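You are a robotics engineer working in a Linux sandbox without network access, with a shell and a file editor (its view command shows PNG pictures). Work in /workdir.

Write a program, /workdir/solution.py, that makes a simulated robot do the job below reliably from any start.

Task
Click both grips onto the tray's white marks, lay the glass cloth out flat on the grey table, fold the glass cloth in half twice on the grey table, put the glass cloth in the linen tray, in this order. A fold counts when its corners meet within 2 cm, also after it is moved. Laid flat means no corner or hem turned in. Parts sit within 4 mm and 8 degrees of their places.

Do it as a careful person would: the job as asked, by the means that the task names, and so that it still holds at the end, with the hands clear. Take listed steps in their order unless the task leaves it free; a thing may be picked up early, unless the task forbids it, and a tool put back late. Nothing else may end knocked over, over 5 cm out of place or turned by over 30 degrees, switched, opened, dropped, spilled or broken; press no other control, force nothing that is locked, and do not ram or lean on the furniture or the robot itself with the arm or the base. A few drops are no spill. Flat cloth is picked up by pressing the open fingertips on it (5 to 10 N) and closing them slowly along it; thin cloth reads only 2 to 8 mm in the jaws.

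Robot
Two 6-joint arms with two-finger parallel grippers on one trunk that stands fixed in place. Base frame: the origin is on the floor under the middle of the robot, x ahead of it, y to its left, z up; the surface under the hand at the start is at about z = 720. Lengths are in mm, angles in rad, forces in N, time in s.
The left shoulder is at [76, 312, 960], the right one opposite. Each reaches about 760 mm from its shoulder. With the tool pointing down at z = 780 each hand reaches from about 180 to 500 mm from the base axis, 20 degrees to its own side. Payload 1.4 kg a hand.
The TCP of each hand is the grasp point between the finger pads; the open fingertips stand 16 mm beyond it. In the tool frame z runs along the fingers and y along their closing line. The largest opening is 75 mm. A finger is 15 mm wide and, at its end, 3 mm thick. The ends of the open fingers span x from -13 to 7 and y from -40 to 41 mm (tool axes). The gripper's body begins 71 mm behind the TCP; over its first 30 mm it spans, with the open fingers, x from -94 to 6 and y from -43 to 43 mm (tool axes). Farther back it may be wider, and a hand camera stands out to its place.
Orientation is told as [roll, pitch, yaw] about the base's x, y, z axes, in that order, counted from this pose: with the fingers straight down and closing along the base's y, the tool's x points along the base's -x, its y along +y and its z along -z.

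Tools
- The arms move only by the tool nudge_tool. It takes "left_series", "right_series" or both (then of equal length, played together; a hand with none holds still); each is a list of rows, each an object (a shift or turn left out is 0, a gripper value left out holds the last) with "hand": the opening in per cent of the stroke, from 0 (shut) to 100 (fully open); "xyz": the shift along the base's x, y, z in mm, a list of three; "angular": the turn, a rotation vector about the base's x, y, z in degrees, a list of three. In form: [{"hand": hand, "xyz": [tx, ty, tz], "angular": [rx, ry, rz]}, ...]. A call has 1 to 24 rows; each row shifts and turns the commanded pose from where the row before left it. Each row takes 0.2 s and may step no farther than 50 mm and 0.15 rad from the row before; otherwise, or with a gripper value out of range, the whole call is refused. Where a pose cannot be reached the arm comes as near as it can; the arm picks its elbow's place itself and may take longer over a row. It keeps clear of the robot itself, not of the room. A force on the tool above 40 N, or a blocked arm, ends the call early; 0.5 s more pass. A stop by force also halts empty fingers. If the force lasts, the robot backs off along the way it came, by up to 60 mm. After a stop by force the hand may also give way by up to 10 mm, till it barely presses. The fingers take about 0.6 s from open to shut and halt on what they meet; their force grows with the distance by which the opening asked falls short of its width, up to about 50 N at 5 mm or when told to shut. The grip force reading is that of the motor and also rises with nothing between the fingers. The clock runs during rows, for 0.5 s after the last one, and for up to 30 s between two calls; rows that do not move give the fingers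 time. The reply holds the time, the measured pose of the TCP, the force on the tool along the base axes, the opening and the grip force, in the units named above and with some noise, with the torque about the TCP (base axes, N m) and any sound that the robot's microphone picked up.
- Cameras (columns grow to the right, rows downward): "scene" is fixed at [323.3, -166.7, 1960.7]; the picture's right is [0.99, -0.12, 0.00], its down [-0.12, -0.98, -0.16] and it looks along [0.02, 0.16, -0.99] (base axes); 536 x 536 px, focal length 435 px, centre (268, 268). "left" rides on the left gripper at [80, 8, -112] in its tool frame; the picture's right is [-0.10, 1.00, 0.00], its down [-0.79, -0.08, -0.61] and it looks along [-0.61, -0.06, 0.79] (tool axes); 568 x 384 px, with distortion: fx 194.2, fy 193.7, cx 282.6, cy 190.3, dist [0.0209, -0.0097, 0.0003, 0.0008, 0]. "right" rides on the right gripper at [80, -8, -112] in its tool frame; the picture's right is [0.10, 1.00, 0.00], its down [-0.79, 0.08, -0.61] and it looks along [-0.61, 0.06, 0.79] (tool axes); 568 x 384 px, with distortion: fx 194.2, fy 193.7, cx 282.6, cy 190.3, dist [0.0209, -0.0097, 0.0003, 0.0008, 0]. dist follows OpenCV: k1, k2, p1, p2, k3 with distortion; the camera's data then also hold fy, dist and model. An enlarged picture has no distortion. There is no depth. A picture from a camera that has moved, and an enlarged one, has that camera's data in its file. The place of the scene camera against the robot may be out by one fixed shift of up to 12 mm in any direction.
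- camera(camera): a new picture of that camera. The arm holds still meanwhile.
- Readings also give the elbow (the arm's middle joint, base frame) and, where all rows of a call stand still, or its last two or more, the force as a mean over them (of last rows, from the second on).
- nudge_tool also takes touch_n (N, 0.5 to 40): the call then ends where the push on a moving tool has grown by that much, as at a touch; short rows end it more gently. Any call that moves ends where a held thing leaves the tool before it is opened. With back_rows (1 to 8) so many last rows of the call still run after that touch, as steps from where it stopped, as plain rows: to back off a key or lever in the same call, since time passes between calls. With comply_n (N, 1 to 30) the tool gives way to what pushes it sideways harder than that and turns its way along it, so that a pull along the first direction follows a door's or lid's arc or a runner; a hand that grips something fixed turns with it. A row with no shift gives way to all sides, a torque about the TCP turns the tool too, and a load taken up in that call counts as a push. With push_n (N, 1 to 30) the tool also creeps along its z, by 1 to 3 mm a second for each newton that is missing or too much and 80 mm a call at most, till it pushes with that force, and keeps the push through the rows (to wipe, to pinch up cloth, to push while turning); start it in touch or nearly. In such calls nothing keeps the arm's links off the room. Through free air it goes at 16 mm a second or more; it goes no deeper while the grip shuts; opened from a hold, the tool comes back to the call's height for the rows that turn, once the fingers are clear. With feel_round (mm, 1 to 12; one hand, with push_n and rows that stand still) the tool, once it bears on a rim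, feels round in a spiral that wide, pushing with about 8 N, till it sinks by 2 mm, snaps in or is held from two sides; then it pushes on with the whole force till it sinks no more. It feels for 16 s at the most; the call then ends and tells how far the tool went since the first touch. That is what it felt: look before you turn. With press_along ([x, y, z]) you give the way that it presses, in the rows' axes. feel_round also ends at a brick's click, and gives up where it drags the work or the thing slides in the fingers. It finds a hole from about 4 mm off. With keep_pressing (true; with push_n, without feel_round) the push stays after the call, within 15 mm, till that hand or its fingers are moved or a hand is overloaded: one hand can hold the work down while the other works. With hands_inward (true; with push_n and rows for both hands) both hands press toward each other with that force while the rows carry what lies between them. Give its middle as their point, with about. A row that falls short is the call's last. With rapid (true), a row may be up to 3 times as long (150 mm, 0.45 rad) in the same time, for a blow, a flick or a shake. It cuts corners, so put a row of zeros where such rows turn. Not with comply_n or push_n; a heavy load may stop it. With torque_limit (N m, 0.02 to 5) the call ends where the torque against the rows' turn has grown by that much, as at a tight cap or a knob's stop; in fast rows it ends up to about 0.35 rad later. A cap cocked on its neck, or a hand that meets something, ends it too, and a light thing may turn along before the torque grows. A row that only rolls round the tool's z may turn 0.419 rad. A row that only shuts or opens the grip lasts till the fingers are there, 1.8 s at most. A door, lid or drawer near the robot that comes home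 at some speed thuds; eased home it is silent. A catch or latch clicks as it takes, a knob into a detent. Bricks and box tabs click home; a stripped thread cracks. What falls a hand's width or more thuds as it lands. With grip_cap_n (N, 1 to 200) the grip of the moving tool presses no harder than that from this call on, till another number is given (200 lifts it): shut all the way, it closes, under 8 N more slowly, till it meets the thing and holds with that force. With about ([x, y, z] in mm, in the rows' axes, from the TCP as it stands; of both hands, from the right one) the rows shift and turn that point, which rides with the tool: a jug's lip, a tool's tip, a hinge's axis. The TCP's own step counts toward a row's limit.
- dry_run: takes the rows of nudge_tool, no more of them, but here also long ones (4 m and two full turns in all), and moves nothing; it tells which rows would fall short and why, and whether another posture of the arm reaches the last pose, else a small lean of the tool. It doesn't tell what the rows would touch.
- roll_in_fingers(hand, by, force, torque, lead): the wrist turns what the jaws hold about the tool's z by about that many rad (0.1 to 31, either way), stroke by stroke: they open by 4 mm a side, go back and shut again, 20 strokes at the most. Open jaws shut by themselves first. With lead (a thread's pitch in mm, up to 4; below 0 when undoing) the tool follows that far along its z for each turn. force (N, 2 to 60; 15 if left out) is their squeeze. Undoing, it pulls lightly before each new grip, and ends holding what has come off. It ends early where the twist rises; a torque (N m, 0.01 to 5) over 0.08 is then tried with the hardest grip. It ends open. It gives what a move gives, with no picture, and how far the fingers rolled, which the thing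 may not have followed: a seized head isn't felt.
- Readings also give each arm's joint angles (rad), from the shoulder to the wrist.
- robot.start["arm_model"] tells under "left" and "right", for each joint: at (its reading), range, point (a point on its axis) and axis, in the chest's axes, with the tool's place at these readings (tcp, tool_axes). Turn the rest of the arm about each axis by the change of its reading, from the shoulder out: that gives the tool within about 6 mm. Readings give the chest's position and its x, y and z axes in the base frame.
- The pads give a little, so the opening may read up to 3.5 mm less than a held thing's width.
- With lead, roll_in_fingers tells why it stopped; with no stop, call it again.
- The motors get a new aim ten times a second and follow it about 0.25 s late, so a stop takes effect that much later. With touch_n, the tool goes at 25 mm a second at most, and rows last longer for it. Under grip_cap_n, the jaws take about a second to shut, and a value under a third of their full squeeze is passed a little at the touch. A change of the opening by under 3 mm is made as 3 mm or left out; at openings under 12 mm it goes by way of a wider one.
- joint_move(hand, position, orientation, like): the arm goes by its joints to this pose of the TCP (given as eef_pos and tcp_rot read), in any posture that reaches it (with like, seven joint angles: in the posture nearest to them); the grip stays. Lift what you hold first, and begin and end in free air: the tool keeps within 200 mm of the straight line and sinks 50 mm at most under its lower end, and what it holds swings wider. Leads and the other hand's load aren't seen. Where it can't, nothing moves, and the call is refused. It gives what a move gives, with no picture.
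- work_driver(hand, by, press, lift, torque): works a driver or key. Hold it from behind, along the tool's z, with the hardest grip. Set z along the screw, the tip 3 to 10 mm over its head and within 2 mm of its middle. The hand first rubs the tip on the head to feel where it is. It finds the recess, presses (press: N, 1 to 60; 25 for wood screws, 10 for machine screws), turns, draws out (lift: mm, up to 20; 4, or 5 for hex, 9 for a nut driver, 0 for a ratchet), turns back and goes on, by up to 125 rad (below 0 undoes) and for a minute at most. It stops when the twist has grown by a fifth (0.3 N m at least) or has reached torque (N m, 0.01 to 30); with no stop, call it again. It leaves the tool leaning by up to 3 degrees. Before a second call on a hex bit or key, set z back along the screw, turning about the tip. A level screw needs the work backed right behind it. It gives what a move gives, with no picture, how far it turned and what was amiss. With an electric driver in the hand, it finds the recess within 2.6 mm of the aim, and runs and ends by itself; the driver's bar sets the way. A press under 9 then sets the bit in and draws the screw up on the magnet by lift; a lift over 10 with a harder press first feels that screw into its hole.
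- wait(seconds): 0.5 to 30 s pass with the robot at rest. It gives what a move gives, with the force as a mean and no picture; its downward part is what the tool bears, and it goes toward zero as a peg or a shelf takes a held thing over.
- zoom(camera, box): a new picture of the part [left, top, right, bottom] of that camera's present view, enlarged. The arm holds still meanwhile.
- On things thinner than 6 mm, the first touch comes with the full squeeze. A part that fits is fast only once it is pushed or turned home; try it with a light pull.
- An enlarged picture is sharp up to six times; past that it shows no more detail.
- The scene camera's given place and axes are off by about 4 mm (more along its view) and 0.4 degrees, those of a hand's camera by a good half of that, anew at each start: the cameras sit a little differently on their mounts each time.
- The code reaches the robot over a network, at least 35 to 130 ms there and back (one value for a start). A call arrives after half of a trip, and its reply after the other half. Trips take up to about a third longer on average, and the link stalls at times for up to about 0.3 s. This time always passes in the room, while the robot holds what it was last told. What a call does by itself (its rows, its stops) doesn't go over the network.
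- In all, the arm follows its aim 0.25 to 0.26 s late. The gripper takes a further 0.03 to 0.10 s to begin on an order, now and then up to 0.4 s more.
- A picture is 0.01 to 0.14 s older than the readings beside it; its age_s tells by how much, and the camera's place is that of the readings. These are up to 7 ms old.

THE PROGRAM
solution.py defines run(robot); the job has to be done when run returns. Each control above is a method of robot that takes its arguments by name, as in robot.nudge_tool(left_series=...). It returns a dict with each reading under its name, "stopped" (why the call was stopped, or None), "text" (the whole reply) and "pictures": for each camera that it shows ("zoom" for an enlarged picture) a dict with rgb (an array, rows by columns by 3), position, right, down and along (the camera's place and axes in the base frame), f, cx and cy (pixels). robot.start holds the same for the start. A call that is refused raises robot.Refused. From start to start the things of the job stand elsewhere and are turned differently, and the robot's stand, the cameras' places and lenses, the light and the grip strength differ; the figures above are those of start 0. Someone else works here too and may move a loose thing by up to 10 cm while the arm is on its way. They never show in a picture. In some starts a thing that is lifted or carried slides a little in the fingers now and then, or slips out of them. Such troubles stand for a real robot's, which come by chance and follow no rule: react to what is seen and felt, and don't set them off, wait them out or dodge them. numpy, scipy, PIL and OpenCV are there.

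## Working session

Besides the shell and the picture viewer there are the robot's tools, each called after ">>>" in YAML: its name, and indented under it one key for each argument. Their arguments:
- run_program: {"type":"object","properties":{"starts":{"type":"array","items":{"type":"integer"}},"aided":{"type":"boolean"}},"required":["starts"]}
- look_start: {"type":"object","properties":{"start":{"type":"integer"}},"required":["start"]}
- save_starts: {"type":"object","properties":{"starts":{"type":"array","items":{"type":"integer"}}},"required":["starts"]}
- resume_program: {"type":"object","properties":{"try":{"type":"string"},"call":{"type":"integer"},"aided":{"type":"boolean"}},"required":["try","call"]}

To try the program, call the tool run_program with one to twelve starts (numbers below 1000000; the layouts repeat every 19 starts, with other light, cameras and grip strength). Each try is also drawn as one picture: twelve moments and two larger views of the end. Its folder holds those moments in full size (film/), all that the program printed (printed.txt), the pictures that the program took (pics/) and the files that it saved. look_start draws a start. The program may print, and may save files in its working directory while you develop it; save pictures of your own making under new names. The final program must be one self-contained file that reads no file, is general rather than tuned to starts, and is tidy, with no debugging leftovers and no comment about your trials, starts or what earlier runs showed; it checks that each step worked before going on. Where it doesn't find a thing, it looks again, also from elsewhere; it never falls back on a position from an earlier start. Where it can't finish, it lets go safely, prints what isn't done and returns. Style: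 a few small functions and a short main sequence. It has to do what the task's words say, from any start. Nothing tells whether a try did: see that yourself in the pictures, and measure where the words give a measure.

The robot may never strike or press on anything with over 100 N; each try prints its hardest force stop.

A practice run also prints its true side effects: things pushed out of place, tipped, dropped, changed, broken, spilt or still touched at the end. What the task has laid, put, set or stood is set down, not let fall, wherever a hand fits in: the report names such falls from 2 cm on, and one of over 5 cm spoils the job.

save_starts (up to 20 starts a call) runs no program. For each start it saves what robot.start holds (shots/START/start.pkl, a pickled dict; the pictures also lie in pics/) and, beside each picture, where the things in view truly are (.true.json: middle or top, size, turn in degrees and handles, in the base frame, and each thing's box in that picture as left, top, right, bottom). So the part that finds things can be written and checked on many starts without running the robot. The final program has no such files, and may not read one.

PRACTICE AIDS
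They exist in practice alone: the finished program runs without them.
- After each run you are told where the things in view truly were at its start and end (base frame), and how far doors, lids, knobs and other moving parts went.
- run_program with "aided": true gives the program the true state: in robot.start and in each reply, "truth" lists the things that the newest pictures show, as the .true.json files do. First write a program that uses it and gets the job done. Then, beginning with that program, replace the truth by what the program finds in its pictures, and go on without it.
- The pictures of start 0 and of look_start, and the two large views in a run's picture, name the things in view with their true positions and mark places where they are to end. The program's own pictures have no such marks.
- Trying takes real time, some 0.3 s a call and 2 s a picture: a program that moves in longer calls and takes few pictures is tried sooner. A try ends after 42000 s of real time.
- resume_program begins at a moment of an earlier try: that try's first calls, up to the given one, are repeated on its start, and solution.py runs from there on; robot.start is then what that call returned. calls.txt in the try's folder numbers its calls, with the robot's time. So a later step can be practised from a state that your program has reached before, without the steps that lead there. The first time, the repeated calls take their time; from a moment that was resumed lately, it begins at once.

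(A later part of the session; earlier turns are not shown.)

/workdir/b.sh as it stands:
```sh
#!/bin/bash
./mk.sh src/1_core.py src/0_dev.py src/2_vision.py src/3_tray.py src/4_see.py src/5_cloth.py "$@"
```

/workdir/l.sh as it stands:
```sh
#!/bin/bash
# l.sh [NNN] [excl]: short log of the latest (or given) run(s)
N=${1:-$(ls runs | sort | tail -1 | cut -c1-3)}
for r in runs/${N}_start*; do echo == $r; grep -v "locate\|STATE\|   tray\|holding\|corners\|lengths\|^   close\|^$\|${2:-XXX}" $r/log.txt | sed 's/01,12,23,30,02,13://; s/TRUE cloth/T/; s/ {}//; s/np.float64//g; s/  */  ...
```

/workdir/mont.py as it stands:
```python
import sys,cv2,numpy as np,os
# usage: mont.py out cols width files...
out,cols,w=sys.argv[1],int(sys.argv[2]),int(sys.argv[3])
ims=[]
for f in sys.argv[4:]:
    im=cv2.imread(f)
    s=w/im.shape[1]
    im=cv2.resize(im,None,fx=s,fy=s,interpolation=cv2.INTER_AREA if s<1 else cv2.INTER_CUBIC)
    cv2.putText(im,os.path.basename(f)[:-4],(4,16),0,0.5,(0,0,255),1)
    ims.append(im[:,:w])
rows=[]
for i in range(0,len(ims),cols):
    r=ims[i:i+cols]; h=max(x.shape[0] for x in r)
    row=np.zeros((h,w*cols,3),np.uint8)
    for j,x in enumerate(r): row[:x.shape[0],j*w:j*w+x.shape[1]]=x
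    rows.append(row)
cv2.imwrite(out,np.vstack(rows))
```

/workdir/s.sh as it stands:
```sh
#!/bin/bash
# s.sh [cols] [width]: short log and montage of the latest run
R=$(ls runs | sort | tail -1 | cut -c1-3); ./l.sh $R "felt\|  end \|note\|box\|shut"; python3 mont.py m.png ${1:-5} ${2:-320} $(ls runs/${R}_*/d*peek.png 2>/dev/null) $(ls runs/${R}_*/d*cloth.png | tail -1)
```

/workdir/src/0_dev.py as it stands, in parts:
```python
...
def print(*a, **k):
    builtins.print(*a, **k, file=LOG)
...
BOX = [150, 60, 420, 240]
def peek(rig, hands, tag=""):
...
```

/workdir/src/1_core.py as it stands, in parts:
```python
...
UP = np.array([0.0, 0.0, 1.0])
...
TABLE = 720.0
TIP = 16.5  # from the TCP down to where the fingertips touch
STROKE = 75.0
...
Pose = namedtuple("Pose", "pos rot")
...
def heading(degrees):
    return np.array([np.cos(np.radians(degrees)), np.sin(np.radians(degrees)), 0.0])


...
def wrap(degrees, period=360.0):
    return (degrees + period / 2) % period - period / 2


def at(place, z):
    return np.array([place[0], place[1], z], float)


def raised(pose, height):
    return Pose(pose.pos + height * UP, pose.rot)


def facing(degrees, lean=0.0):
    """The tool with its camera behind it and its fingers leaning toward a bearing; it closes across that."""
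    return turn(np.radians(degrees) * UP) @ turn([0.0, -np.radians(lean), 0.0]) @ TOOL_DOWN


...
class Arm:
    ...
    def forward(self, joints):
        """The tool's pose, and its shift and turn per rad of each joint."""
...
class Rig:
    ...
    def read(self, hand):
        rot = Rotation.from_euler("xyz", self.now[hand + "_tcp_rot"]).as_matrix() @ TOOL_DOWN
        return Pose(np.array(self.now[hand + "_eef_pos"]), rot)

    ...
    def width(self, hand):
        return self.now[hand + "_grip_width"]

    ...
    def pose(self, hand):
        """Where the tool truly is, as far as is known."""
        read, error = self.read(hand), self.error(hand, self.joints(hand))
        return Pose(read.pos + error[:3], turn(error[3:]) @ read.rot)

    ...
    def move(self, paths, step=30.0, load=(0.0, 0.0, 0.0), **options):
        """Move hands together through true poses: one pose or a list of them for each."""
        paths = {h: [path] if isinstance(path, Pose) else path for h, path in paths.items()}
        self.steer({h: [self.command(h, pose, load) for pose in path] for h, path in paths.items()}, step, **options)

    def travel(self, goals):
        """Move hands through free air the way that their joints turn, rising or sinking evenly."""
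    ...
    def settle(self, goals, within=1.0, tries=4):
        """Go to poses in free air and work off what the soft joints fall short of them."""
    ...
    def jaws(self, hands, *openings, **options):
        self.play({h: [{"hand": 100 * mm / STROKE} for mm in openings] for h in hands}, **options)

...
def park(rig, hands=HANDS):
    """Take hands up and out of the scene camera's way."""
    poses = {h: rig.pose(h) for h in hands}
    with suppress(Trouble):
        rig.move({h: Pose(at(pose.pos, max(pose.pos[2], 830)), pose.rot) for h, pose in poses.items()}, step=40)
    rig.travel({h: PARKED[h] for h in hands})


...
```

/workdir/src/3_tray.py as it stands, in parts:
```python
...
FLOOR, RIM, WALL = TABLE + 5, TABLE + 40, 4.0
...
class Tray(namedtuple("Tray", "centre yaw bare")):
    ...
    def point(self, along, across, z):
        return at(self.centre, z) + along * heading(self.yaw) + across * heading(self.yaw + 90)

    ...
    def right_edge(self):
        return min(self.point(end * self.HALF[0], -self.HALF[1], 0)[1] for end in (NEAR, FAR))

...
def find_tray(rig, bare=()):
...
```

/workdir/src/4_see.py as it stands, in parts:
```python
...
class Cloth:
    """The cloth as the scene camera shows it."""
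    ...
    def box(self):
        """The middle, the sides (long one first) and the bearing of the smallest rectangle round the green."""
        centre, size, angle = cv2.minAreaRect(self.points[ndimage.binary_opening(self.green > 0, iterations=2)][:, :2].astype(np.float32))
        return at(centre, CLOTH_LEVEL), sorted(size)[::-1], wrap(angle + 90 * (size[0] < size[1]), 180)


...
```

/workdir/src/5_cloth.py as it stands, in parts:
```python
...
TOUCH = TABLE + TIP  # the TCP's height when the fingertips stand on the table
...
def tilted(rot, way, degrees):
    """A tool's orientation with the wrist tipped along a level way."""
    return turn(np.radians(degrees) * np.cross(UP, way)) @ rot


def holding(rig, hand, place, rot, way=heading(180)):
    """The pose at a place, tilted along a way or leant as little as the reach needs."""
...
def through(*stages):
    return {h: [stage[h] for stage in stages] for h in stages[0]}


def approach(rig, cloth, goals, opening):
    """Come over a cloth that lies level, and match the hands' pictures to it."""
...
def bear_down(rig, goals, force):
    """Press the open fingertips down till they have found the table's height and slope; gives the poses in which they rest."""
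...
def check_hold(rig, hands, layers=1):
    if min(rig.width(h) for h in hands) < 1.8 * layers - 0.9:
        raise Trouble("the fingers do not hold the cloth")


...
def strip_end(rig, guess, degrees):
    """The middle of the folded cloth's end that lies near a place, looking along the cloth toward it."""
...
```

View /workdir/m.png

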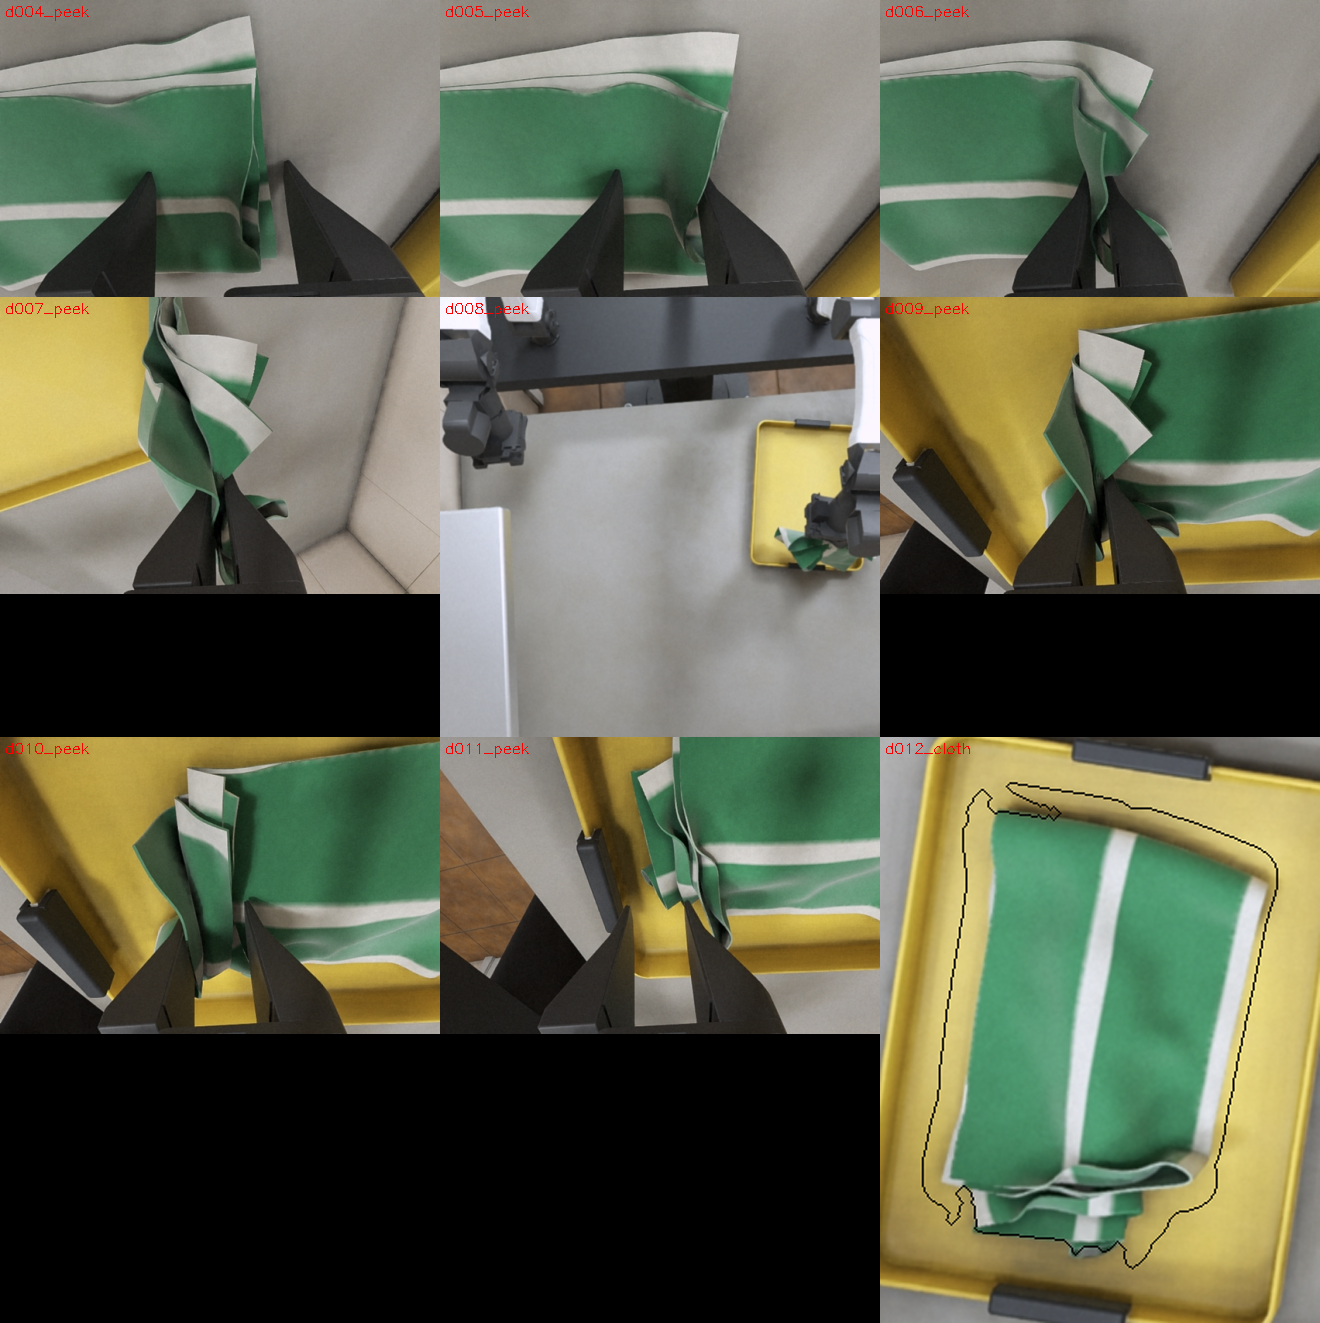

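```bash
cd /workdir
for r in 114 117 119 124; do ./l.sh $r "felt\|  end \|note\|box\|shut" | cut -c1-170; done
```

```text
== runs/114_start43
 T [[343, 20, 722], [351, 19, 721], [363, 18, 732], [358, 21, 729]] 0.26 739.0 [ 8.1 16.3 6.6 16.6 22.4 10.8]
 peek turned [[392, -86, 736]] c0 [ 378 -200 722] 0-3 [ 8 -12 -8] 1-2 [ 4 -10 -12] 0-1 [ 4 -7 1] 3-2 [ 0 -5 -3]
 T [[378, -200, 722], [374, -193, 721], [369, -184, 733], [369, -188, 730]] 0.27 739.0 [ 8.1 15.8 5. 17. 21.4 11.4]
 peek pressed [[503, -31, 738]] c0 [ 378 -200 722] 0-3 [ 9 -12 -8] 1-2 [ 5 -9 -12] 0-1 [ 4 -7 1] 3-2 [ 0 -4 -3]
 peek gathered [[505, -32, 738]] c0 [ 388 -192 722] 0-3 [ 8 -13 -8] 1-2 [ 4 -11 -12] 0-1 [ 4 -7 1] 3-2 [ 0 -5 -3]
 peek pinched [5.0] [[500, -30, 753]] c0 [ 392 -189 722] 0-3 [ 5 -16 -9] 1-2 [-17 -14 -9] 0-1 [ 4 -7 1] 3-2 [-18 -5 1]
 peek rim [] c0 [505 -66 722] 0-3 [ 10 -13 -9] 1-2 [-10 -20 -9] 0-1 [ 6 -5 1] 3-2 [-14 -12 1]
 peek mid [] c0 [539 65 721] 0-3 [ 12 -3 -24] 1-2 [ -8 -11 -41] 0-1 [ 7 -1 0] 3-2 [-13 -9 -17]
 peek 80 [] c0 [547 117 734] 0-3 [ 11 -14 -4] 1-2 [ -5 -26 -3] 0-1 [4 0 0] 3-2 [-12 -12 1]
 peek 110 [] c0 [549 138 728] 0-3 [ 10 -16 -10] 1-2 [ -5 -30 -10] 0-1 [3 2 1] 3-2 [-12 -12 1]
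 peek open [[561, 314, 773]] c0 [549 138 728] 0-3 [ 11 -16 -9] 1-2 [ -5 -30 -10] 0-1 [3 2 1] 3-2 [-13 -12 0]
 T [[549, 138, 728], [546, 136, 727], [551, 166, 737], [538, 154, 737]] 0.22 788.0 [ 3.7 32. 17.7 21.4 29.5 22.1]
== runs/117_start43
 T [[343, 20, 722], [351, 19, 721], [363, 18, 732], [358, 21, 729]] 0.26 739.0 [ 8.1 16.3 6.6 16.6 22.4 10.8]
 axis -92 left -187 shift 16 [ 39.5 -339.1]
 swivel right -92 -100 [ 0. -0. 0.] [(30, 0), (-20, 0), (-70, 0)] [ 24. -41.6 18.5] 9
 lag [-6.9 6.6 1.1] [1. 1.3 0.6]
 peek turned [[377, -118, 742]] c0 [410 69 722] 0-3 [-13 9 -7] 1-2 [ -9 9 -11] 0-1 [-6 5 1] 3-2 [-2 5 -3]
 T [[410, 70, 722], [415, 65, 721], [425, 56, 733], [422, 61, 730]] 0.27 739.0 [ 7.1 18. 6.6 17. 23.3 12.1]
 axis -132 left -147 shift 48 [ 7.4 -327.4]
 swivel right -132 -100 [ 0. -0. 0.] [(30, 0), (-20, 0), (-70, 0)] [ 24. -41.6 18.5] 10
 lag [-5.7 6.6 1.6] [1.3 0.7 0.5]
 peek turned [[348, -102, 742]] c0 [523 1 722] 0-3 [ 1 22 -9] 1-2 [ 3 20 -12] 0-1 [2 7 1] 3-2 [ 4 5 -2]
 T [[523, 0, 722], [521, -6, 721], [518, -26, 733], [522, -21, 731]] 0.26 739.0 [ 6.4 23.5 6.7 22.9 28.7 18.1]
 axis -195 left -84 shift 65 [ -10.4 -316.1]
 swivel right -195 -84 [64.7 -9.8 0. ] [(60, 0), (18, 0), (-24, 0)] [-41.6 24. 18.5] 11
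 lag [11.1 1.5 -0.8] [ 0. -2.9 0. ]
 peek turned [[414, -32, 740]] c0 [ 504 -169 722] 0-3 [21 5 -9] 1-2 [ 20 3 -12] 0-1 [7 0 1] 3-2 [ 6 -2 -2]
 T [[504, -169, 722], [497, -169, 721], [477, -172, 733], [483, -174, 731]] 0.26 738.0 [ 7.1 23.5 6.6 23.4 29.3 17.9]
 axis -269 left -10 shift 49 [ 5.8 -309.9]
 T [[504, -169, 722], [497, -169, 721], [477, -172, 733], [483, -174, 731]] 0.26 738.0 [ 7.1 23.5 6.6 23.4 29.3 17.9]
 peek pressed [[403, 27, 739]] c0 [ 504 -169 722] 0-3 [21 5 -9] 1-2 [ 20 3 -12] 0-1 [7 0 1] 3-2 [ 6 -2 -2]
 peek gathered [[404, 20, 739]] c0 [ 501 -166 722] 0-3 [21 3 -9] 1-2 [ 19 2 -13] 0-1 [ 7 -1 1] 3-2 [ 5 -2 -3]
 peek pinched [3.4] [[399, 25, 754]] c0 [ 501 -165 722] 0-3 [ 20 1 -10] 1-2 [ 18 -2 -13] 0-1 [7 0 1] 3-2 [ 5 -3 -2]
 headings [92, 92, 92, 92, 85, 79, 75, 71, 74, 76, 77, 79, 89, 99, 108, 117, 125, 134, 142, 150]
 peek leg 0 [] c0 [496 -29 722] 0-3 [18 -7 -9] 1-2 [ 16 -9 -12] 0-1 [ 6 -3 1] 3-2 [ 4 -5 -2]
 peek leg 8 [] c0 [542 128 727] 0-3 [ 14 -12 -8] 1-2 [ 13 -19 -11] 0-1 [2 2 1] 3-2 [ 1 -5 -2]
 peek leg 12 [] c0 [553 198 727] 0-3 [18 -3 -8] 1-2 [ 21 -9 -11] 0-1 [1 3 1] 3-2 [ 4 -3 -2]
 peek leg 16 [] c0 [540 238 748] 0-3 [16 4 5] 1-2 [20 -1 0] 0-1 [0 3 2] 3-2 [ 4 -2 -3]
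 peek open [[331, 269, 753]] c0 [541 240 727] 0-3 [17 4 -9] 1-2 [ 17 2 -14] 0-1 [1 2 1] 3-2 [ 1 0 -4]
 T [[536, 241, 727], [536, 240, 726], [518, 238, 740], [520, 237, 737]] 0.22 765.0 [ 1.4 22.9 3.7 19.3 22.4 19.6]
== runs/119_start43
 T [[343, 20, 722], [351, 19, 721], [363, 18, 732], [358, 21, 729]] 0.26 739.0 [ 8.1 16.3 6.6 16.6 22.4 10.8]
 lag [ 9.1 -1. -0.3] [-0.5 -1.1 -0.5]
 peek turned [[423, -23, 740]] c0 [ 453 -232 722] 0-3 [14 -5 -9] 1-2 [ 10 -7 -12] 0-1 [ 7 -3 1] 3-2 [ 3 -5 -2]
 T [[454, -232, 722], [446, -229, 721], [436, -222, 733], [440, -227, 731]] 0.27 739.0 [ 8.6 17.1 6.7 17.4 23.3 11.8]
 packet [ 406.7 -102.3 722. ] [255.3662872314453, 154.64039611816406] -22.514381408691406 [ 16.3 -336.8]
 peek pressed [[450, -7, 739]] c0 [ 454 -232 722] 0-3 [14 -5 -9] 1-2 [ 10 -7 -12] 0-1 [ 8 -3 1] 3-2 [ 4 -5 -2]
 peek gathered [[449, -13, 738]] c0 [ 455 -223 722] 0-3 [14 -6 -8] 1-2 [ 8 -7 -12] 0-1 [ 8 -4 1] 3-2 [ 2 -5 -3]
 peek pinched [4.9] [[448, -8, 756]] c0 [ 454 -220 722] 0-3 [ 13 -10 -8] 1-2 [ 3 -14 -11] 0-1 [ 8 -3 1] 3-2 [-2 -7 -2]
 peek in [] c0 [516 143 728] 0-3 [ 13 -14 -8] 1-2 [ 3 -28 -10] 0-1 [5 4 2] 3-2 [ -5 -10 0]
 peek low [] c0 [516 143 728] 0-3 [ 13 -14 -8] 1-2 [ 3 -28 -10] 0-1 [5 4 2] 3-2 [ -5 -10 0]
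 peek open [[457, 340, 781]] c0 [515 143 728] 0-3 [ 12 -14 -8] 1-2 [ 3 -28 -10] 0-1 [4 4 2] 3-2 [ -5 -10 0]
 T [[515, 143, 728], [511, 139, 726], [508, 167, 736], [503, 157, 736]] 0.24 770.0 [ 6. 29.9 11.2 20.1 26.2 22.1]
== runs/124_start43
 T [[454, -232, 722], [446, -229, 721], [436, -222, 733], [440, -227, 731]] 0.27 739.0 [ 8.6 17.1 6.7 17.4 23.3 11.8]
 packet [ 406.7 -102.3 722. ] [255.3662872314453, 154.64039611816406] -22.514381408691406 [ 16.3 -336.7] 10.000000000000012
 peek pressed [[429, -59, 741]] c0 [ 454 -232 722] 0-3 [14 -5 -9] 1-2 [ 10 -7 -12] 0-1 [ 8 -3 1] 3-2 [ 4 -5 -2]
 peek gathered [[432, -60, 740]] c0 [ 454 -215 722] 0-3 [14 -6 -8] 1-2 [ 4 -13 -10] 0-1 [ 7 -3 1] 3-2 [ -3 -10 -1]
 peek pinched [4.3] [[431, -58, 753]] c0 [ 454 -215 722] 0-3 [13 -8 -9] 1-2 [ -3 -18 -10] 0-1 [ 7 -4 1] 3-2 [ -9 -14 0]
 peek rim [] c0 [496 -10 722] 0-3 [16 -5 -9] 1-2 [ 3 -19 -10] 0-1 [ 8 -2 1] 3-2 [ -5 -16 0]
 peek mid [] c0 [502 79 722] 0-3 [13 -7 -5] 1-2 [ 0 -13 -22] 0-1 [ 7 -1 1] 3-2 [ -6 -7 -16]
 peek in [] c0 [515 154 727] 0-3 [ 10 -11 -8] 1-2 [ -1 -28 -8] 0-1 [4 1 1] 3-2 [ -7 -16 1]
 peek low [[458, 295, 761]] c0 [515 153 727] 0-3 [ 12 -10 -7] 1-2 [ 0 -25 -8] 0-1 [4 0 1] 3-2 [ -8 -15 0]
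 peek open [[458, 315, 757]] c0 [515 153 727] 0-3 [ 12 -10 -8] 1-2 [ 0 -25 -8] 0-1 [4 0 1] 3-2 [ -8 -15 1]
 T [[515, 153, 727], [511, 153, 726], [511, 178, 734], [503, 163, 735]] 0.2 772.0 [ 4.1 26.2 17. 17.5 26.3 15.7]
```

```bash
cd /workdir
cat > dev/c4.py <<'E'
BOX[:] = [130, 40, 440, 260]
def wedge(place, degrees, tilt, opening):
    rot = tilted(facing(degrees, 0), heading(degrees + 90), tilt)
    return {"left": Pose(place - TIP * rot[:, 2] - (opening / 2 + 3) * rot[:, 1], rot)}

def arch(rig, back=85, narrow=45, opening=50, depth=18, tilt=45):
    tray, cloth = find_tray(rig), Cloth(rig)
    centre, size, line = cloth.box()
    line = wrap(line - 90, 180)
    way = heading(line + 90)
    end = strip_end(rig, centre + size[0] / 2 * way, line + 90) - 10 * heading(line)
    goals = {"right": Pose(at(end - back * way, TOUCH + 4), facing(line + 90, 35))}
    approach(rig, cloth, goals, STROKE)
    goals = bear_down(rig, goals, 10)
    shift = max(0, end[1] + 140 - tray.right_edge())
    print("   shift", shift)
    goals = {"right": Pose(goals["right"].pos - shift * way, goals["right"].rot)}
    rig.move(goals, step=15, load=9 * UP)
    end = rig.pose("right").pos + back * way
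    peek(rig, ["right"], "slid")
    rig.jaws(["right"], *np.linspace(STROKE, narrow, 6)[1:])
    peek(rig, ["right"], "arched")
    def scoop(inside, opening, z):
        return wedge(at(end - inside * way, TABLE + z), line, tilt, opening)
    rig.jaws(["left"], opening)
    rig.travel(scoop(-60, opening, 90))
    rig.settle(scoop(-35, opening, 6))
    peek(rig, ["left"], "before")
    rig.settle(scoop(depth, opening, 4), within=2)
    peek(rig, ["left"], "under")
    openings = np.linspace(opening, 12, 4)[1:]
    with suppress(Trouble):
        rig.move(through(*(scoop(depth, o, z) for o, z in zip(openings, (7, 10, 12)))), openings=openings)
    rig.jaws(["left"], 0)
    peek(rig, ["left"], f"shut {rig.width('left')}")
    rig.move({"right": [raised(rig.pose("right"), 0), Pose(rig.pose("right").pos - 20 * way + 45 * UP, goals["right"].rot)]}, step=12)
    rig.travel({"right": Pose(np.array([340.0, -335.0, 1020.0]), facing(0, 28))})
    peek(rig, ["left"], f"free {rig.width('left')}")
    check_hold(rig, ["left"], 2)
    start = rig.pose("left").pos

    def carried(place, degrees, tilt):
        ahead = heading(degrees + 90)
        return holding(rig, "left", place, tilted(facing(degrees, 0), ahead, tilt), ahead)

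    def over(along, height, tilt):
        return carried(tray.point(along, -10, FLOOR + TIP + height), tray.yaw + 90, tilt)

    rig.move({"left": [carried(start - 35 * way + 100 * UP, line, 35), carried(at(start - 100 * way, TOUCH + 285), line, 25),
                       carried(at((start + tray.point(60, 0, 0)) / 2, TOUCH + 300), 45, 25), over(60, 295, 25), over(125, 275, 25)]}, step=20)
    peek(rig, ["left"], "hang")
    rig.move({"left": [over(120, 220, 20), over(75, 185, 15), over(-60, 70, 15)]}, step=15)
    peek(rig, ["left"], "70")
    rig.move({"left": [over(-90, 40, 15), over(-100, 18, 20)]}, step=12)
    peek(rig, ["left"], "low")
    rig.move({"left": [over(-100 - o / 2, 18, 20) for o in (16, 30)]}, openings=(16, 30))
    peek(rig, ["left"], "open")
    rig.move({"left": [over(-130, 40, 15), over(-130, 90, 5)]}, step=15)
    park(rig)
E
./x4.py c4 "lambda rig: arch(rig)" 110_start43:6
```

```text
110_start43 resume at ['350', '339.9', 's', 'nudge_tool']
built
```

>>> resume_program:
  try: "110_start43"
  call: 350
  aided: true

```text
start 43: the program ran to its end; ended at 399 s after 61 calls; force stops 0; side effects: none; picture: runs/128_start43/film.png
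truly, at the start (base frame, mm): linen tray middle [447.0, 250.0, 740.0], turned -99.0 degrees; tray grip middle [401.0, 278.0, 736.0], turned -99.0 degrees; tray grip middle [493.0, 222.0, 736.0], turned -99.0 degrees; glass cloth middle [489.0, -268.0, 738.0], its own corners [[434.0, -154.0, 721.0], [576.0, -178.0, 721.0], [482.0, -300.0, 743.0], [325.0, -360.0, 722.0]], 30% lying open; grey table top [597.0, -61.0, 720.0], turned -90.0 degrees; linen tray top [447.0, 250.0, 725.0], turned -9.0 degrees
truly, at the end (base frame, mm): linen tray middle [447.0, 253.0, 740.0], turned -99.0 degrees; tray grip middle [285.0, 277.0, 759.0], turned -99.0 degrees; tray grip middle [608.0, 228.0, 759.0], turned -99.0 degrees; glass cloth middle [448.0, 248.0, 737.0], its own corners [[317.0, 195.0, 727.0], [325.0, 203.0, 726.0], [322.0, 202.0, 734.0], [319.0, 203.0, 730.0]], 23% lying open; grey table top [597.0, -61.0, 720.0], turned -90.0 degrees; linen tray top [447.0, 253.0, 725.0], turned -9.0 degrees
```

```bash
cd /workdir && ./s.sh 4 380
```

```text
== runs/128_start43
 T [[343, 20, 722], [351, 19, 721], [363, 18, 732], [358, 21, 729]] 0.26 739.0 [ 8.1 16.3 6.6 16.6 22.4 10.8]
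 shift 65.38607816726592
 peek slid [[424, -129, 739]] c0 [345 -25 722] 0-3 [-15 -1 -8] 1-2 [-12 2 -11] 0-1 [-8 0 1] 3-2 [-5 3 -2]
 peek arched [[423, -132, 739]] c0 [353 -31 722] 0-3 [-13 -1 -3] 1-2 [-8 4 -8] 0-1 [-8 0 1] 3-2 [-3 5 -4]
 peek before [[427, -17, 757]] c0 [353 -33 722] 0-3 [-14 -1 -3] 1-2 [-8 5 -8] 0-1 [-8 -1 1] 3-2 [-2 5 -4]
 peek under [[425, -70, 754]] c0 [356 -31 722] 0-3 [-13 0 -3] 1-2 [-5 6 -8] 0-1 [-9 -1 1] 3-2 [-1 5 -4]
 peek free 4.0 [[423, -59, 748]] c0 [354 -28 728] 0-3 [ -9 8 -16] 1-2 [ 2 22 -32] 0-1 [-12 -1 5] 3-2 [ -1 13 -11]
 peek hang [[560, 204, 1016]] c0 [509 195 996] 0-3 [-39 27 -22] 1-2 [-55 45 -34] 0-1 [ -2 -19 8] 3-2 [-18 -1 -4]
 peek 70 [[383, 233, 811]] c0 [358 193 796] 0-3 [-33 -1 -17] 1-2 [-27 1 -26] 0-1 [-7 -2 8] 3-2 [-1 0 -1]
 peek low [[345, 237, 762]] c0 [324 194 750] 0-3 [-16 -3 -13] 1-2 [-20 2 -29] 0-1 [-3 -7 14] 3-2 [-7 -2 -2]
 peek open [[323, 239, 758]] c0 [317 195 727] 0-3 [-2 -8 -3] 1-2 [ 3 1 -8] 0-1 [-8 -8 1] 3-2 [-3 1 -4]
 T [[317, 195, 727], [325, 203, 726], [322, 202, 734], [319, 203, 730]] 0.23 773.0 [11.4 8.6 5.1 8.8 11.1 7.2]
```

View /workdir/m.png

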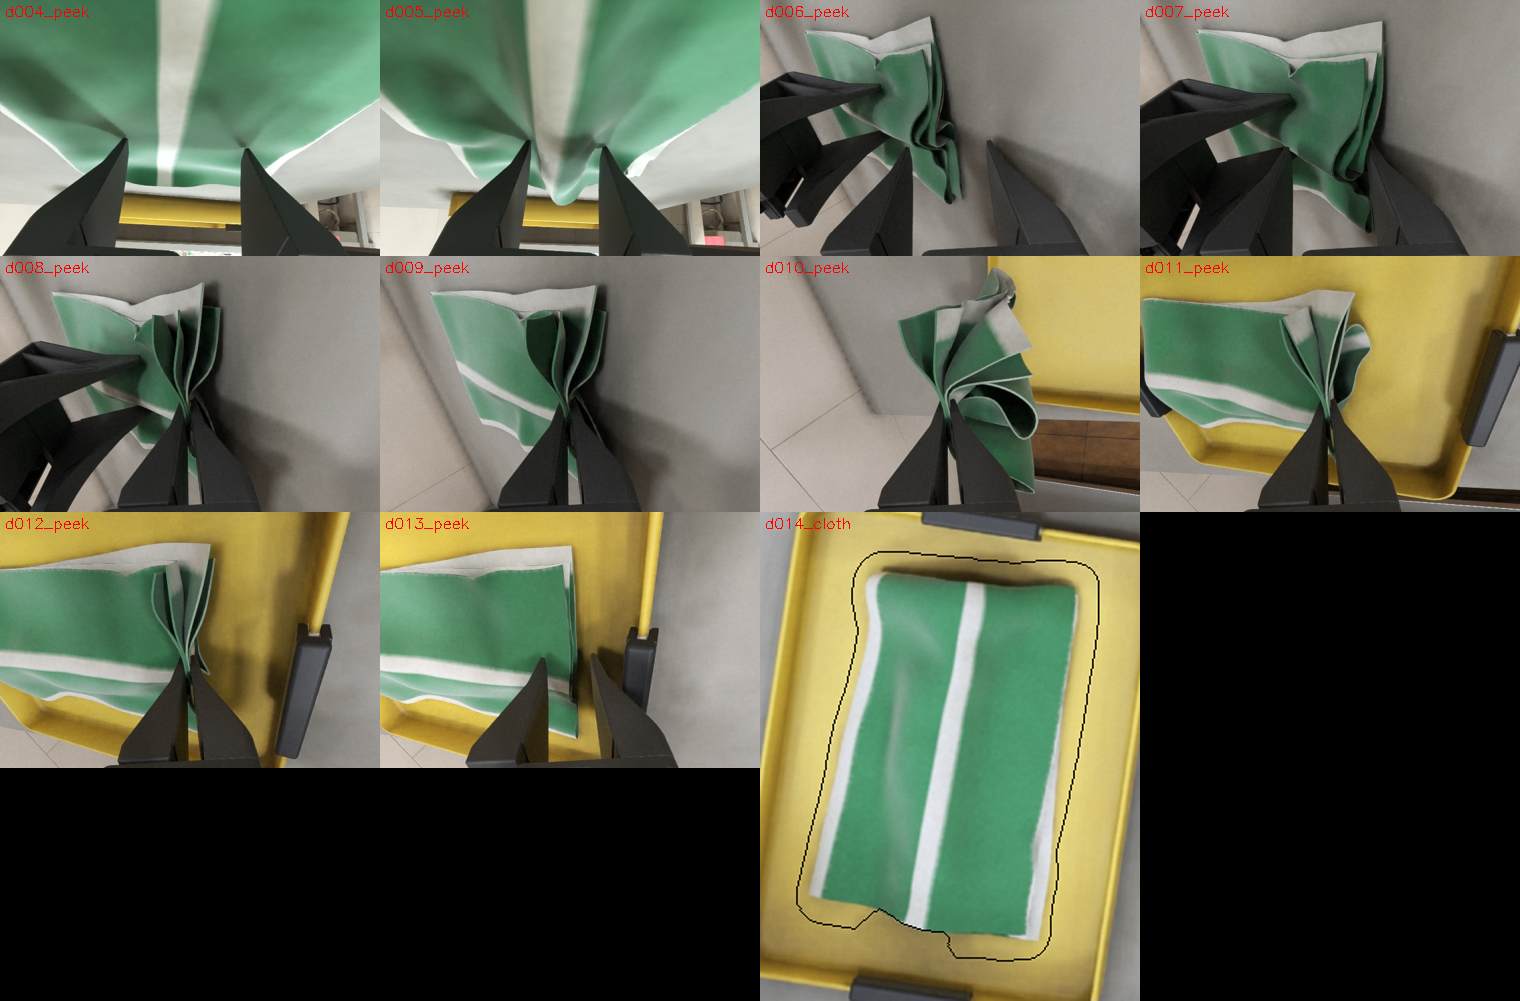

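```bash
cd /workdir
./x4.py c4 "lambda rig: arch(rig)" 110_start41:7 110_start44:8
```

```text
110_start41 resume at ['432', '425.2', 's', 'nudge_tool']
110_start44 resume at ['511', '503.3', 's', 'nudge_tool']
built
```

>>> resume_program:
  try: "110_start41"
  call: 432
  aided: true

```text
start 41: the program ran to its end; ended at 484 s after 57 calls; force stops 0; side effects: none; picture: runs/129_start41/film.png
truly, at the start (base frame, mm): linen tray middle [454.0, 299.0, 740.0], turned -93.0 degrees; tray grip middle [405.0, 321.0, 736.0], turned -93.0 degrees; tray grip middle [503.0, 276.0, 736.0], turned -93.0 degrees; glass cloth middle [489.0, -218.0, 738.0], its own corners [[434.0, -104.0, 721.0], [576.0, -128.0, 721.0], [482.0, -250.0, 743.0], [325.0, -310.0, 722.0]], 30% lying open; grey table top [597.0, -11.0, 720.0], turned -90.0 degrees; linen tray top [454.0, 299.0, 725.0], turned -3.0 degrees
truly, at the end (base frame, mm): linen tray middle [448.0, 301.0, 740.0], turned -92.0 degrees; tray grip middle [285.0, 307.0, 759.0], turned -92.0 degrees; tray grip middle [611.0, 295.0, 759.0], turned -93.0 degrees; glass cloth middle [491.0, 292.0, 742.0], its own corners [[476.0, 184.0, 726.0], [530.0, 180.0, 727.0], [350.0, 236.0, 726.0], [347.0, 273.0, 726.0]], 23% lying open; grey table top [597.0, -11.0, 720.0], turned -90.0 degrees; linen tray top [448.0, 301.0, 725.0], turned -2.0 degrees
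```

```bash
cd /workdir && ./s.sh 4 380
```

```text
== runs/129_start41
 T [[338, 91, 723], [342, 89, 721], [351, 84, 726], [345, 87, 724]] 0.26 740.0 [ 4.9 11.4 7. 8.1 15.1 4.7]
 shift 65.43931716514464
 peek slid [[421, -21, 739]] c0 [339 44 723] 0-3 [-7 4 -1] 1-2 [-9 5 -5] 0-1 [-4 1 2] 3-2 [-6 2 -2]
 peek arched [[422, -26, 739]] c0 [341 36 723] 0-3 [-8 4 -1] 1-2 [-8 11 -7] 0-1 [-4 2 2] 3-2 [-4 9 -4]
 peek before [[422, 91, 758]] c0 [341 36 723] 0-3 [-8 4 -1] 1-2 [-8 11 -7] 0-1 [-4 2 2] 3-2 [-4 9 -4]
 peek under [[421, 39, 756]] c0 [343 36 724] 0-3 [-7 4 -1] 1-2 [-7 10 -7] 0-1 [-4 2 3] 3-2 [-4 8 -3]
 peek free 3.2 [[422, 51, 750]] c0 [342 41 730] 0-3 [-8 2 -2] 1-2 [ -6 9 -11] 0-1 [-3 2 9] 3-2 [-1 9 0]
 peek hang [[573, 304, 1013]] c0 [586 214 986] 0-3 [ 6 -5 -19] 1-2 [ 7 -19 -241] 0-1 [ -2 10 220] 3-2 [-1 -4 -2]
 peek 70 [[389, 313, 809]] c0 [483 184 726] 0-3 [114 -91 -38] 1-2 [125 -55 -67] 0-1 [-42 6 -2] 3-2 [-31 42 -31]
 peek low [[349, 314, 758]] c0 [476 184 726] 0-3 [129 -89 0] 1-2 [178 -58 -9] 0-1 [-51 5 -4] 3-2 [ -2 36 -13]
 peek open [[332, 313, 756]] c0 [476 184 726] 0-3 [129 -89 0] 1-2 [180 -56 1] 0-1 [-54 4 -1] 3-2 [-3 37 0]
 T [[476, 184, 726], [530, 180, 727], [350, 236, 726], [347, 273, 726]] 0.23 776.0 [ 54.2 188.5 37.1 156.7 136.3 205.3]
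```

View /workdir/m.png

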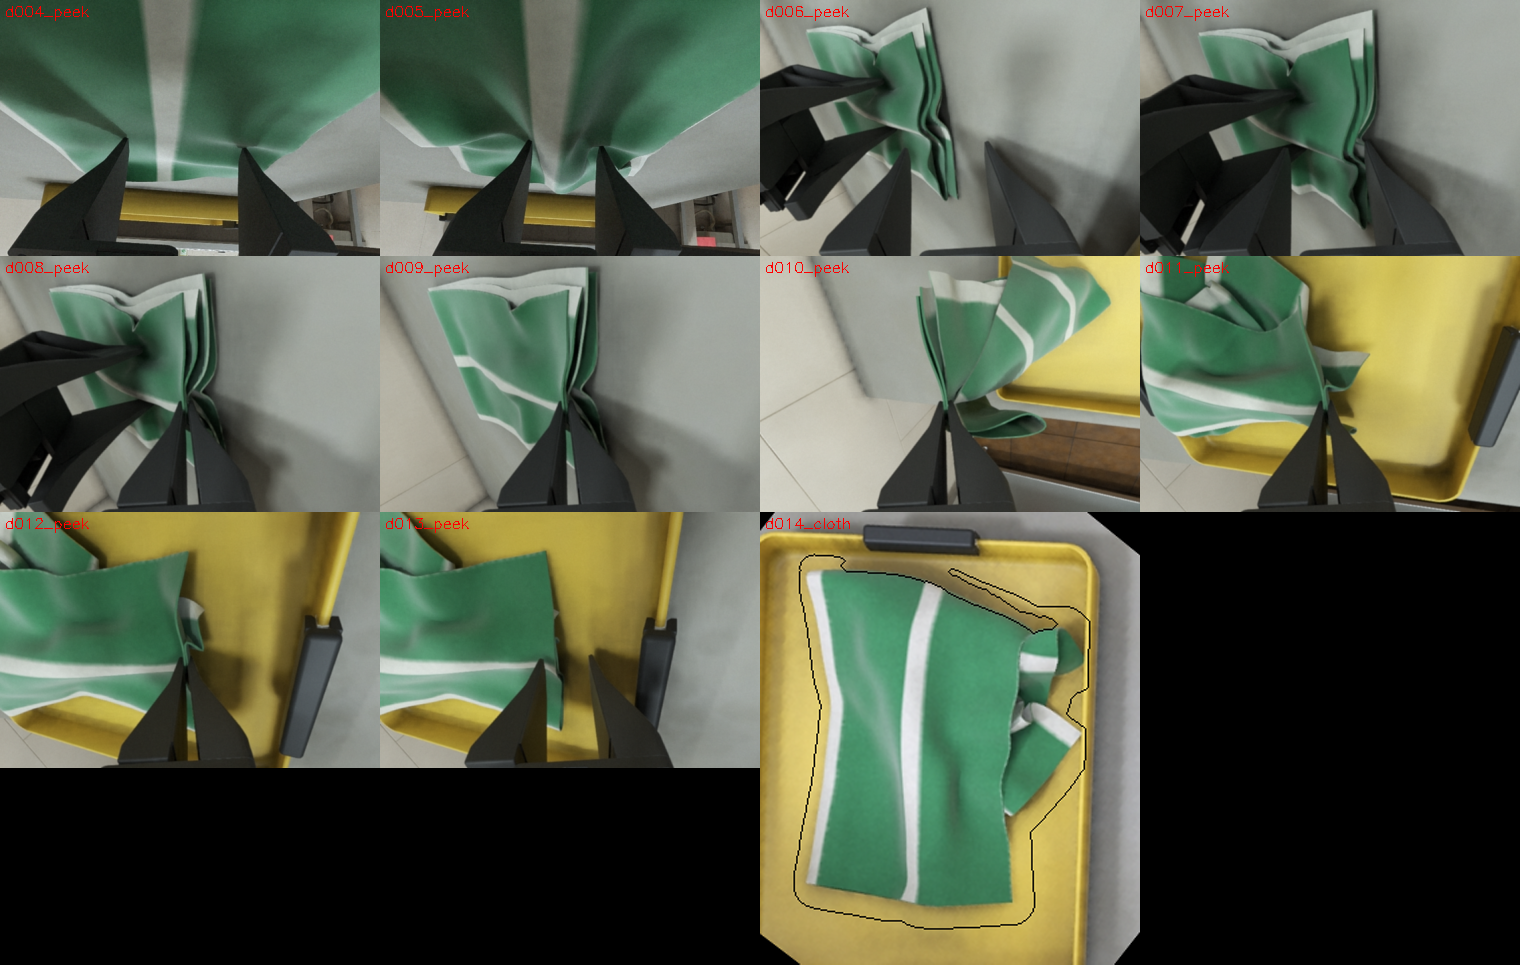

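```bash
cd /workdir
sed -i 's/scoop(depth, opening, 4), within=2/scoop(depth, opening, 2), within=2/; s/check_hold(rig, \["left"\], 2)/check_hold(rig, ["left"], 2.4)/' dev/c4.py
./x4.py c4 "lambda rig: arch(rig, back=58, narrow=38, opening=46)" 110_start41:7 110_start44:8
```

```text
110_start41 resume at ['432', '425.2', 's', 'nudge_tool']
110_start44 resume at ['511', '503.3', 's', 'nudge_tool']
built
```

>>> resume_program:
  try: "110_start41"
  call: 432
  aided: true

```text
start 41: the program ran to its end; ended at 486 s after 58 calls; force stops 0; side effects: none; picture: runs/130_start41/film.png
truly, at the start (base frame, mm): linen tray middle [454.0, 299.0, 740.0], turned -93.0 degrees; tray grip middle [405.0, 321.0, 736.0], turned -93.0 degrees; tray grip middle [503.0, 276.0, 736.0], turned -93.0 degrees; glass cloth middle [489.0, -218.0, 738.0], its own corners [[434.0, -104.0, 721.0], [576.0, -128.0, 721.0], [482.0, -250.0, 743.0], [325.0, -310.0, 722.0]], 30% lying open; grey table top [597.0, -11.0, 720.0], turned -90.0 degrees; linen tray top [454.0, 299.0, 725.0], turned -3.0 degrees
truly, at the end (base frame, mm): linen tray middle [448.0, 301.0, 740.0], turned -92.0 degrees; tray grip middle [285.0, 307.0, 759.0], turned -92.0 degrees; tray grip middle [611.0, 295.0, 759.0], turned -93.0 degrees; glass cloth middle [463.0, 298.0, 742.0], its own corners [[349.0, 226.0, 727.0], [357.0, 233.0, 726.0], [351.0, 236.0, 732.0], [348.0, 234.0, 730.0]], 18% lying open; grey table top [597.0, -11.0, 720.0], turned -90.0 degrees; linen tray top [448.0, 301.0, 725.0], turned -2.0 degrees
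```

```bash
cd /workdir && ./s.sh 4 380
```

```text
== runs/130_start41
 T [[338, 91, 723], [342, 89, 721], [351, 84, 726], [345, 87, 724]] 0.26 740.0 [ 4.9 11.4 7. 8.1 15.1 4.7]
 shift 65.44124852805572
 peek slid [[421, 7, 739]] c0 [339 44 723] 0-3 [-8 3 -1] 1-2 [-8 5 -6] 0-1 [-4 2 2] 3-2 [-4 4 -3]
 peek arched [[421, 3, 739]] c0 [355 38 723] 0-3 [-8 3 -1] 1-2 [-7 7 -6] 0-1 [-4 1 2] 3-2 [-3 5 -3]
 peek before [[421, 94, 756]] c0 [355 38 723] 0-3 [-8 3 -1] 1-2 [-7 7 -6] 0-1 [-4 1 2] 3-2 [-3 5 -3]
 peek under [[422, 41, 753]] c0 [356 39 722] 0-3 [-7 4 -2] 1-2 [-6 7 -6] 0-1 [-4 2 1] 3-2 [-3 5 -3]
 peek free 4.8 [[423, 50, 751]] c0 [353 43 725] 0-3 [-8 4 -9] 1-2 [ -5 7 -27] 0-1 [-8 1 4] 3-2 [ -5 4 -14]
 peek hang [[573, 305, 1013]] c0 [543 234 981] 0-3 [-26 8 -21] 1-2 [-42 17 -34] 0-1 [ 3 -12 5] 3-2 [-13 -3 -8]
 peek 70 [[390, 311, 811]] c0 [387 224 782] 0-3 [-3 -9 -9] 1-2 [ -9 -3 -27] 0-1 [ 1 -9 11] 3-2 [-5 -3 -7]
 peek low [[356, 312, 762]] c0 [352 226 742] 0-3 [ 0 -9 -4] 1-2 [ 0 -6 -25] 0-1 [-5 -8 12] 3-2 [-5 -5 -9]
 peek open [[335, 312, 758]] c0 [349 226 727] 0-3 [ 1 -8 -3] 1-2 [ 6 -3 -6] 0-1 [-8 -7 1] 3-2 [-3 -2 -2]
 T [[349, 226, 727], [357, 233, 726], [351, 236, 732], [348, 234, 730]] 0.18 785.0 [10.7 9. 4.1 8.6 11.4 9.9]
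```

View /workdir/m.png

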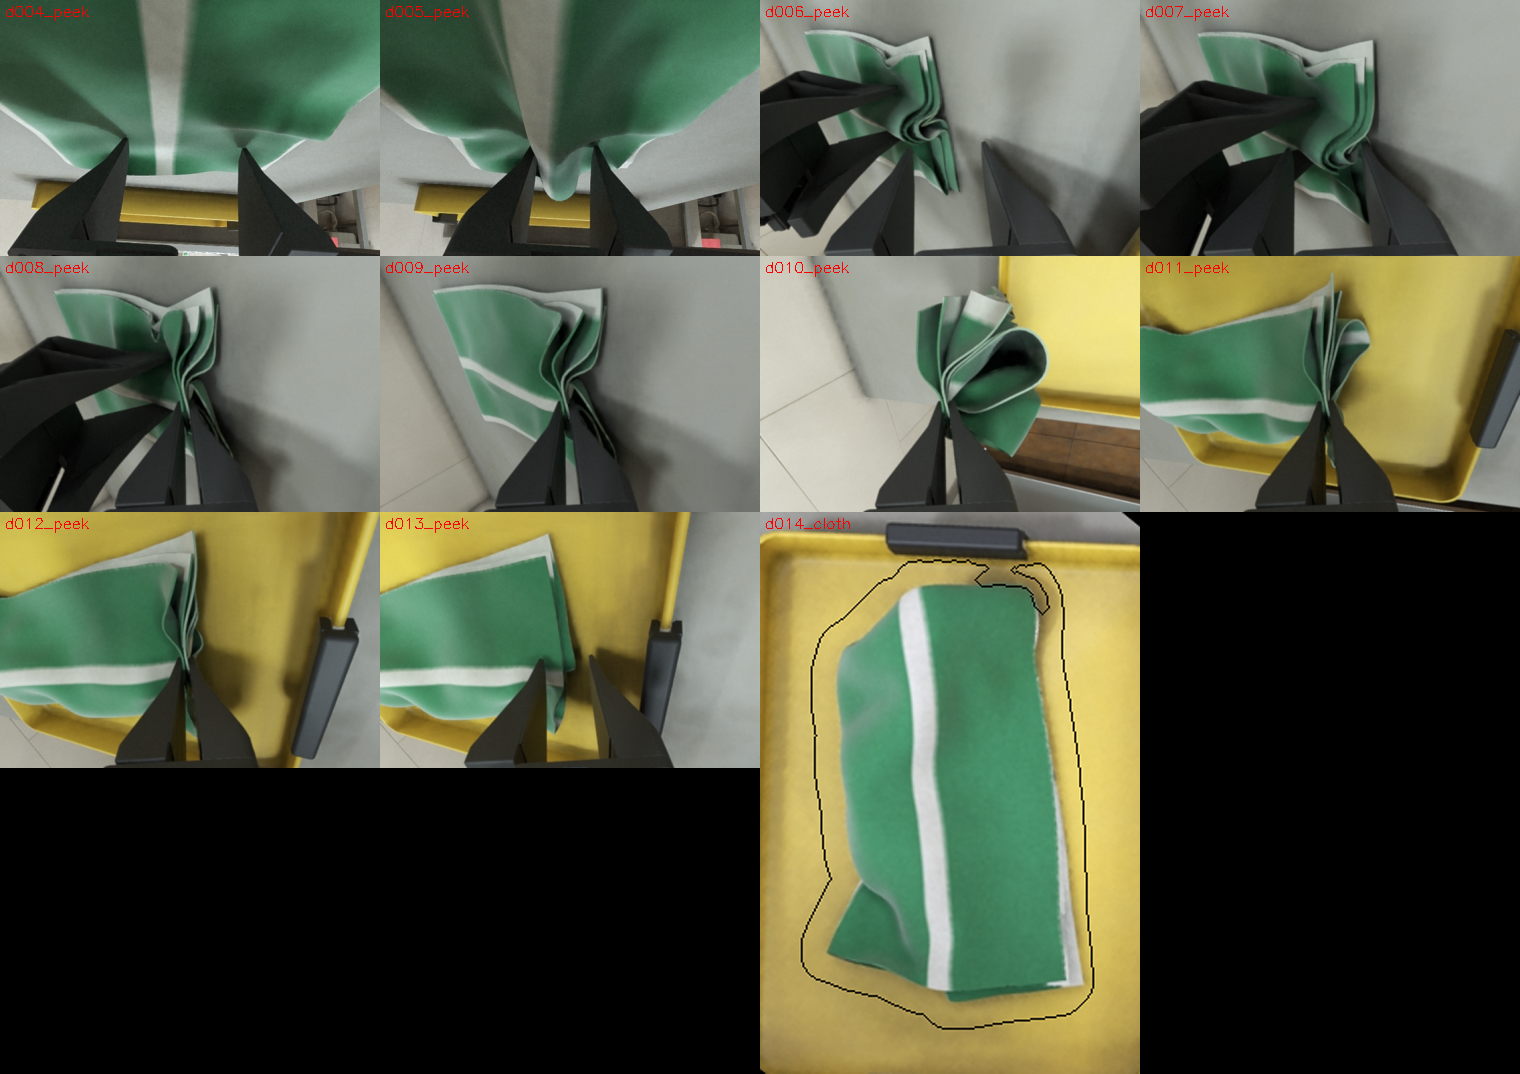

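```bash
cd /workdir
python3 - <<'E'
s=open('dev/c4.py').read()
s=s.replace('''    rig.move({"right": [raised(rig.pose("right"), 0), Pose(''','''    rig.jaws(["right"], *np.linspace(narrow, STROKE, 4)[1:])
    rig.move({"right": [raised(rig.pose("right"), 0), Pose(''')
open('dev/c4.py','w').write(s)
E
./x4.py c4 "lambda rig: arch(rig, back=50, narrow=51, opening=46)" 110_start41:7 110_start44:8 110_start43:6
```

```text
110_start41 resume at ['432', '425.2', 's', 'nudge_tool']
110_start44 resume at ['511', '503.3', 's', 'nudge_tool']
110_start43 resume at ['350', '339.9', 's', 'nudge_tool']
built
```

>>> resume_program:
  try: "110_start41"
  call: 432
  aided: true

```text
start 41: the program ran to its end; ended at 487 s after 61 calls; force stops 0; side effects: none; picture: runs/131_start41/film.png
truly, at the start (base frame, mm): linen tray middle [454.0, 299.0, 740.0], turned -93.0 degrees; tray grip middle [405.0, 321.0, 736.0], turned -93.0 degrees; tray grip middle [503.0, 276.0, 736.0], turned -93.0 degrees; glass cloth middle [489.0, -218.0, 738.0], its own corners [[434.0, -104.0, 721.0], [576.0, -128.0, 721.0], [482.0, -250.0, 743.0], [325.0, -310.0, 722.0]], 30% lying open; grey table top [597.0, -11.0, 720.0], turned -90.0 degrees; linen tray top [454.0, 299.0, 725.0], turned -3.0 degrees
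truly, at the end (base frame, mm): linen tray middle [448.0, 301.0, 740.0], turned -92.0 degrees; tray grip middle [285.0, 307.0, 759.0], turned -92.0 degrees; tray grip middle [611.0, 295.0, 759.0], turned -93.0 degrees; glass cloth middle [472.0, 318.0, 739.0], its own corners [[354.0, 321.0, 726.0], [477.0, 247.0, 726.0], [356.0, 233.0, 728.0], [355.0, 227.0, 726.0]], 23% lying open; grey table top [597.0, -11.0, 720.0], turned -90.0 degrees; linen tray top [448.0, 301.0, 725.0], turned -2.0 degrees
```

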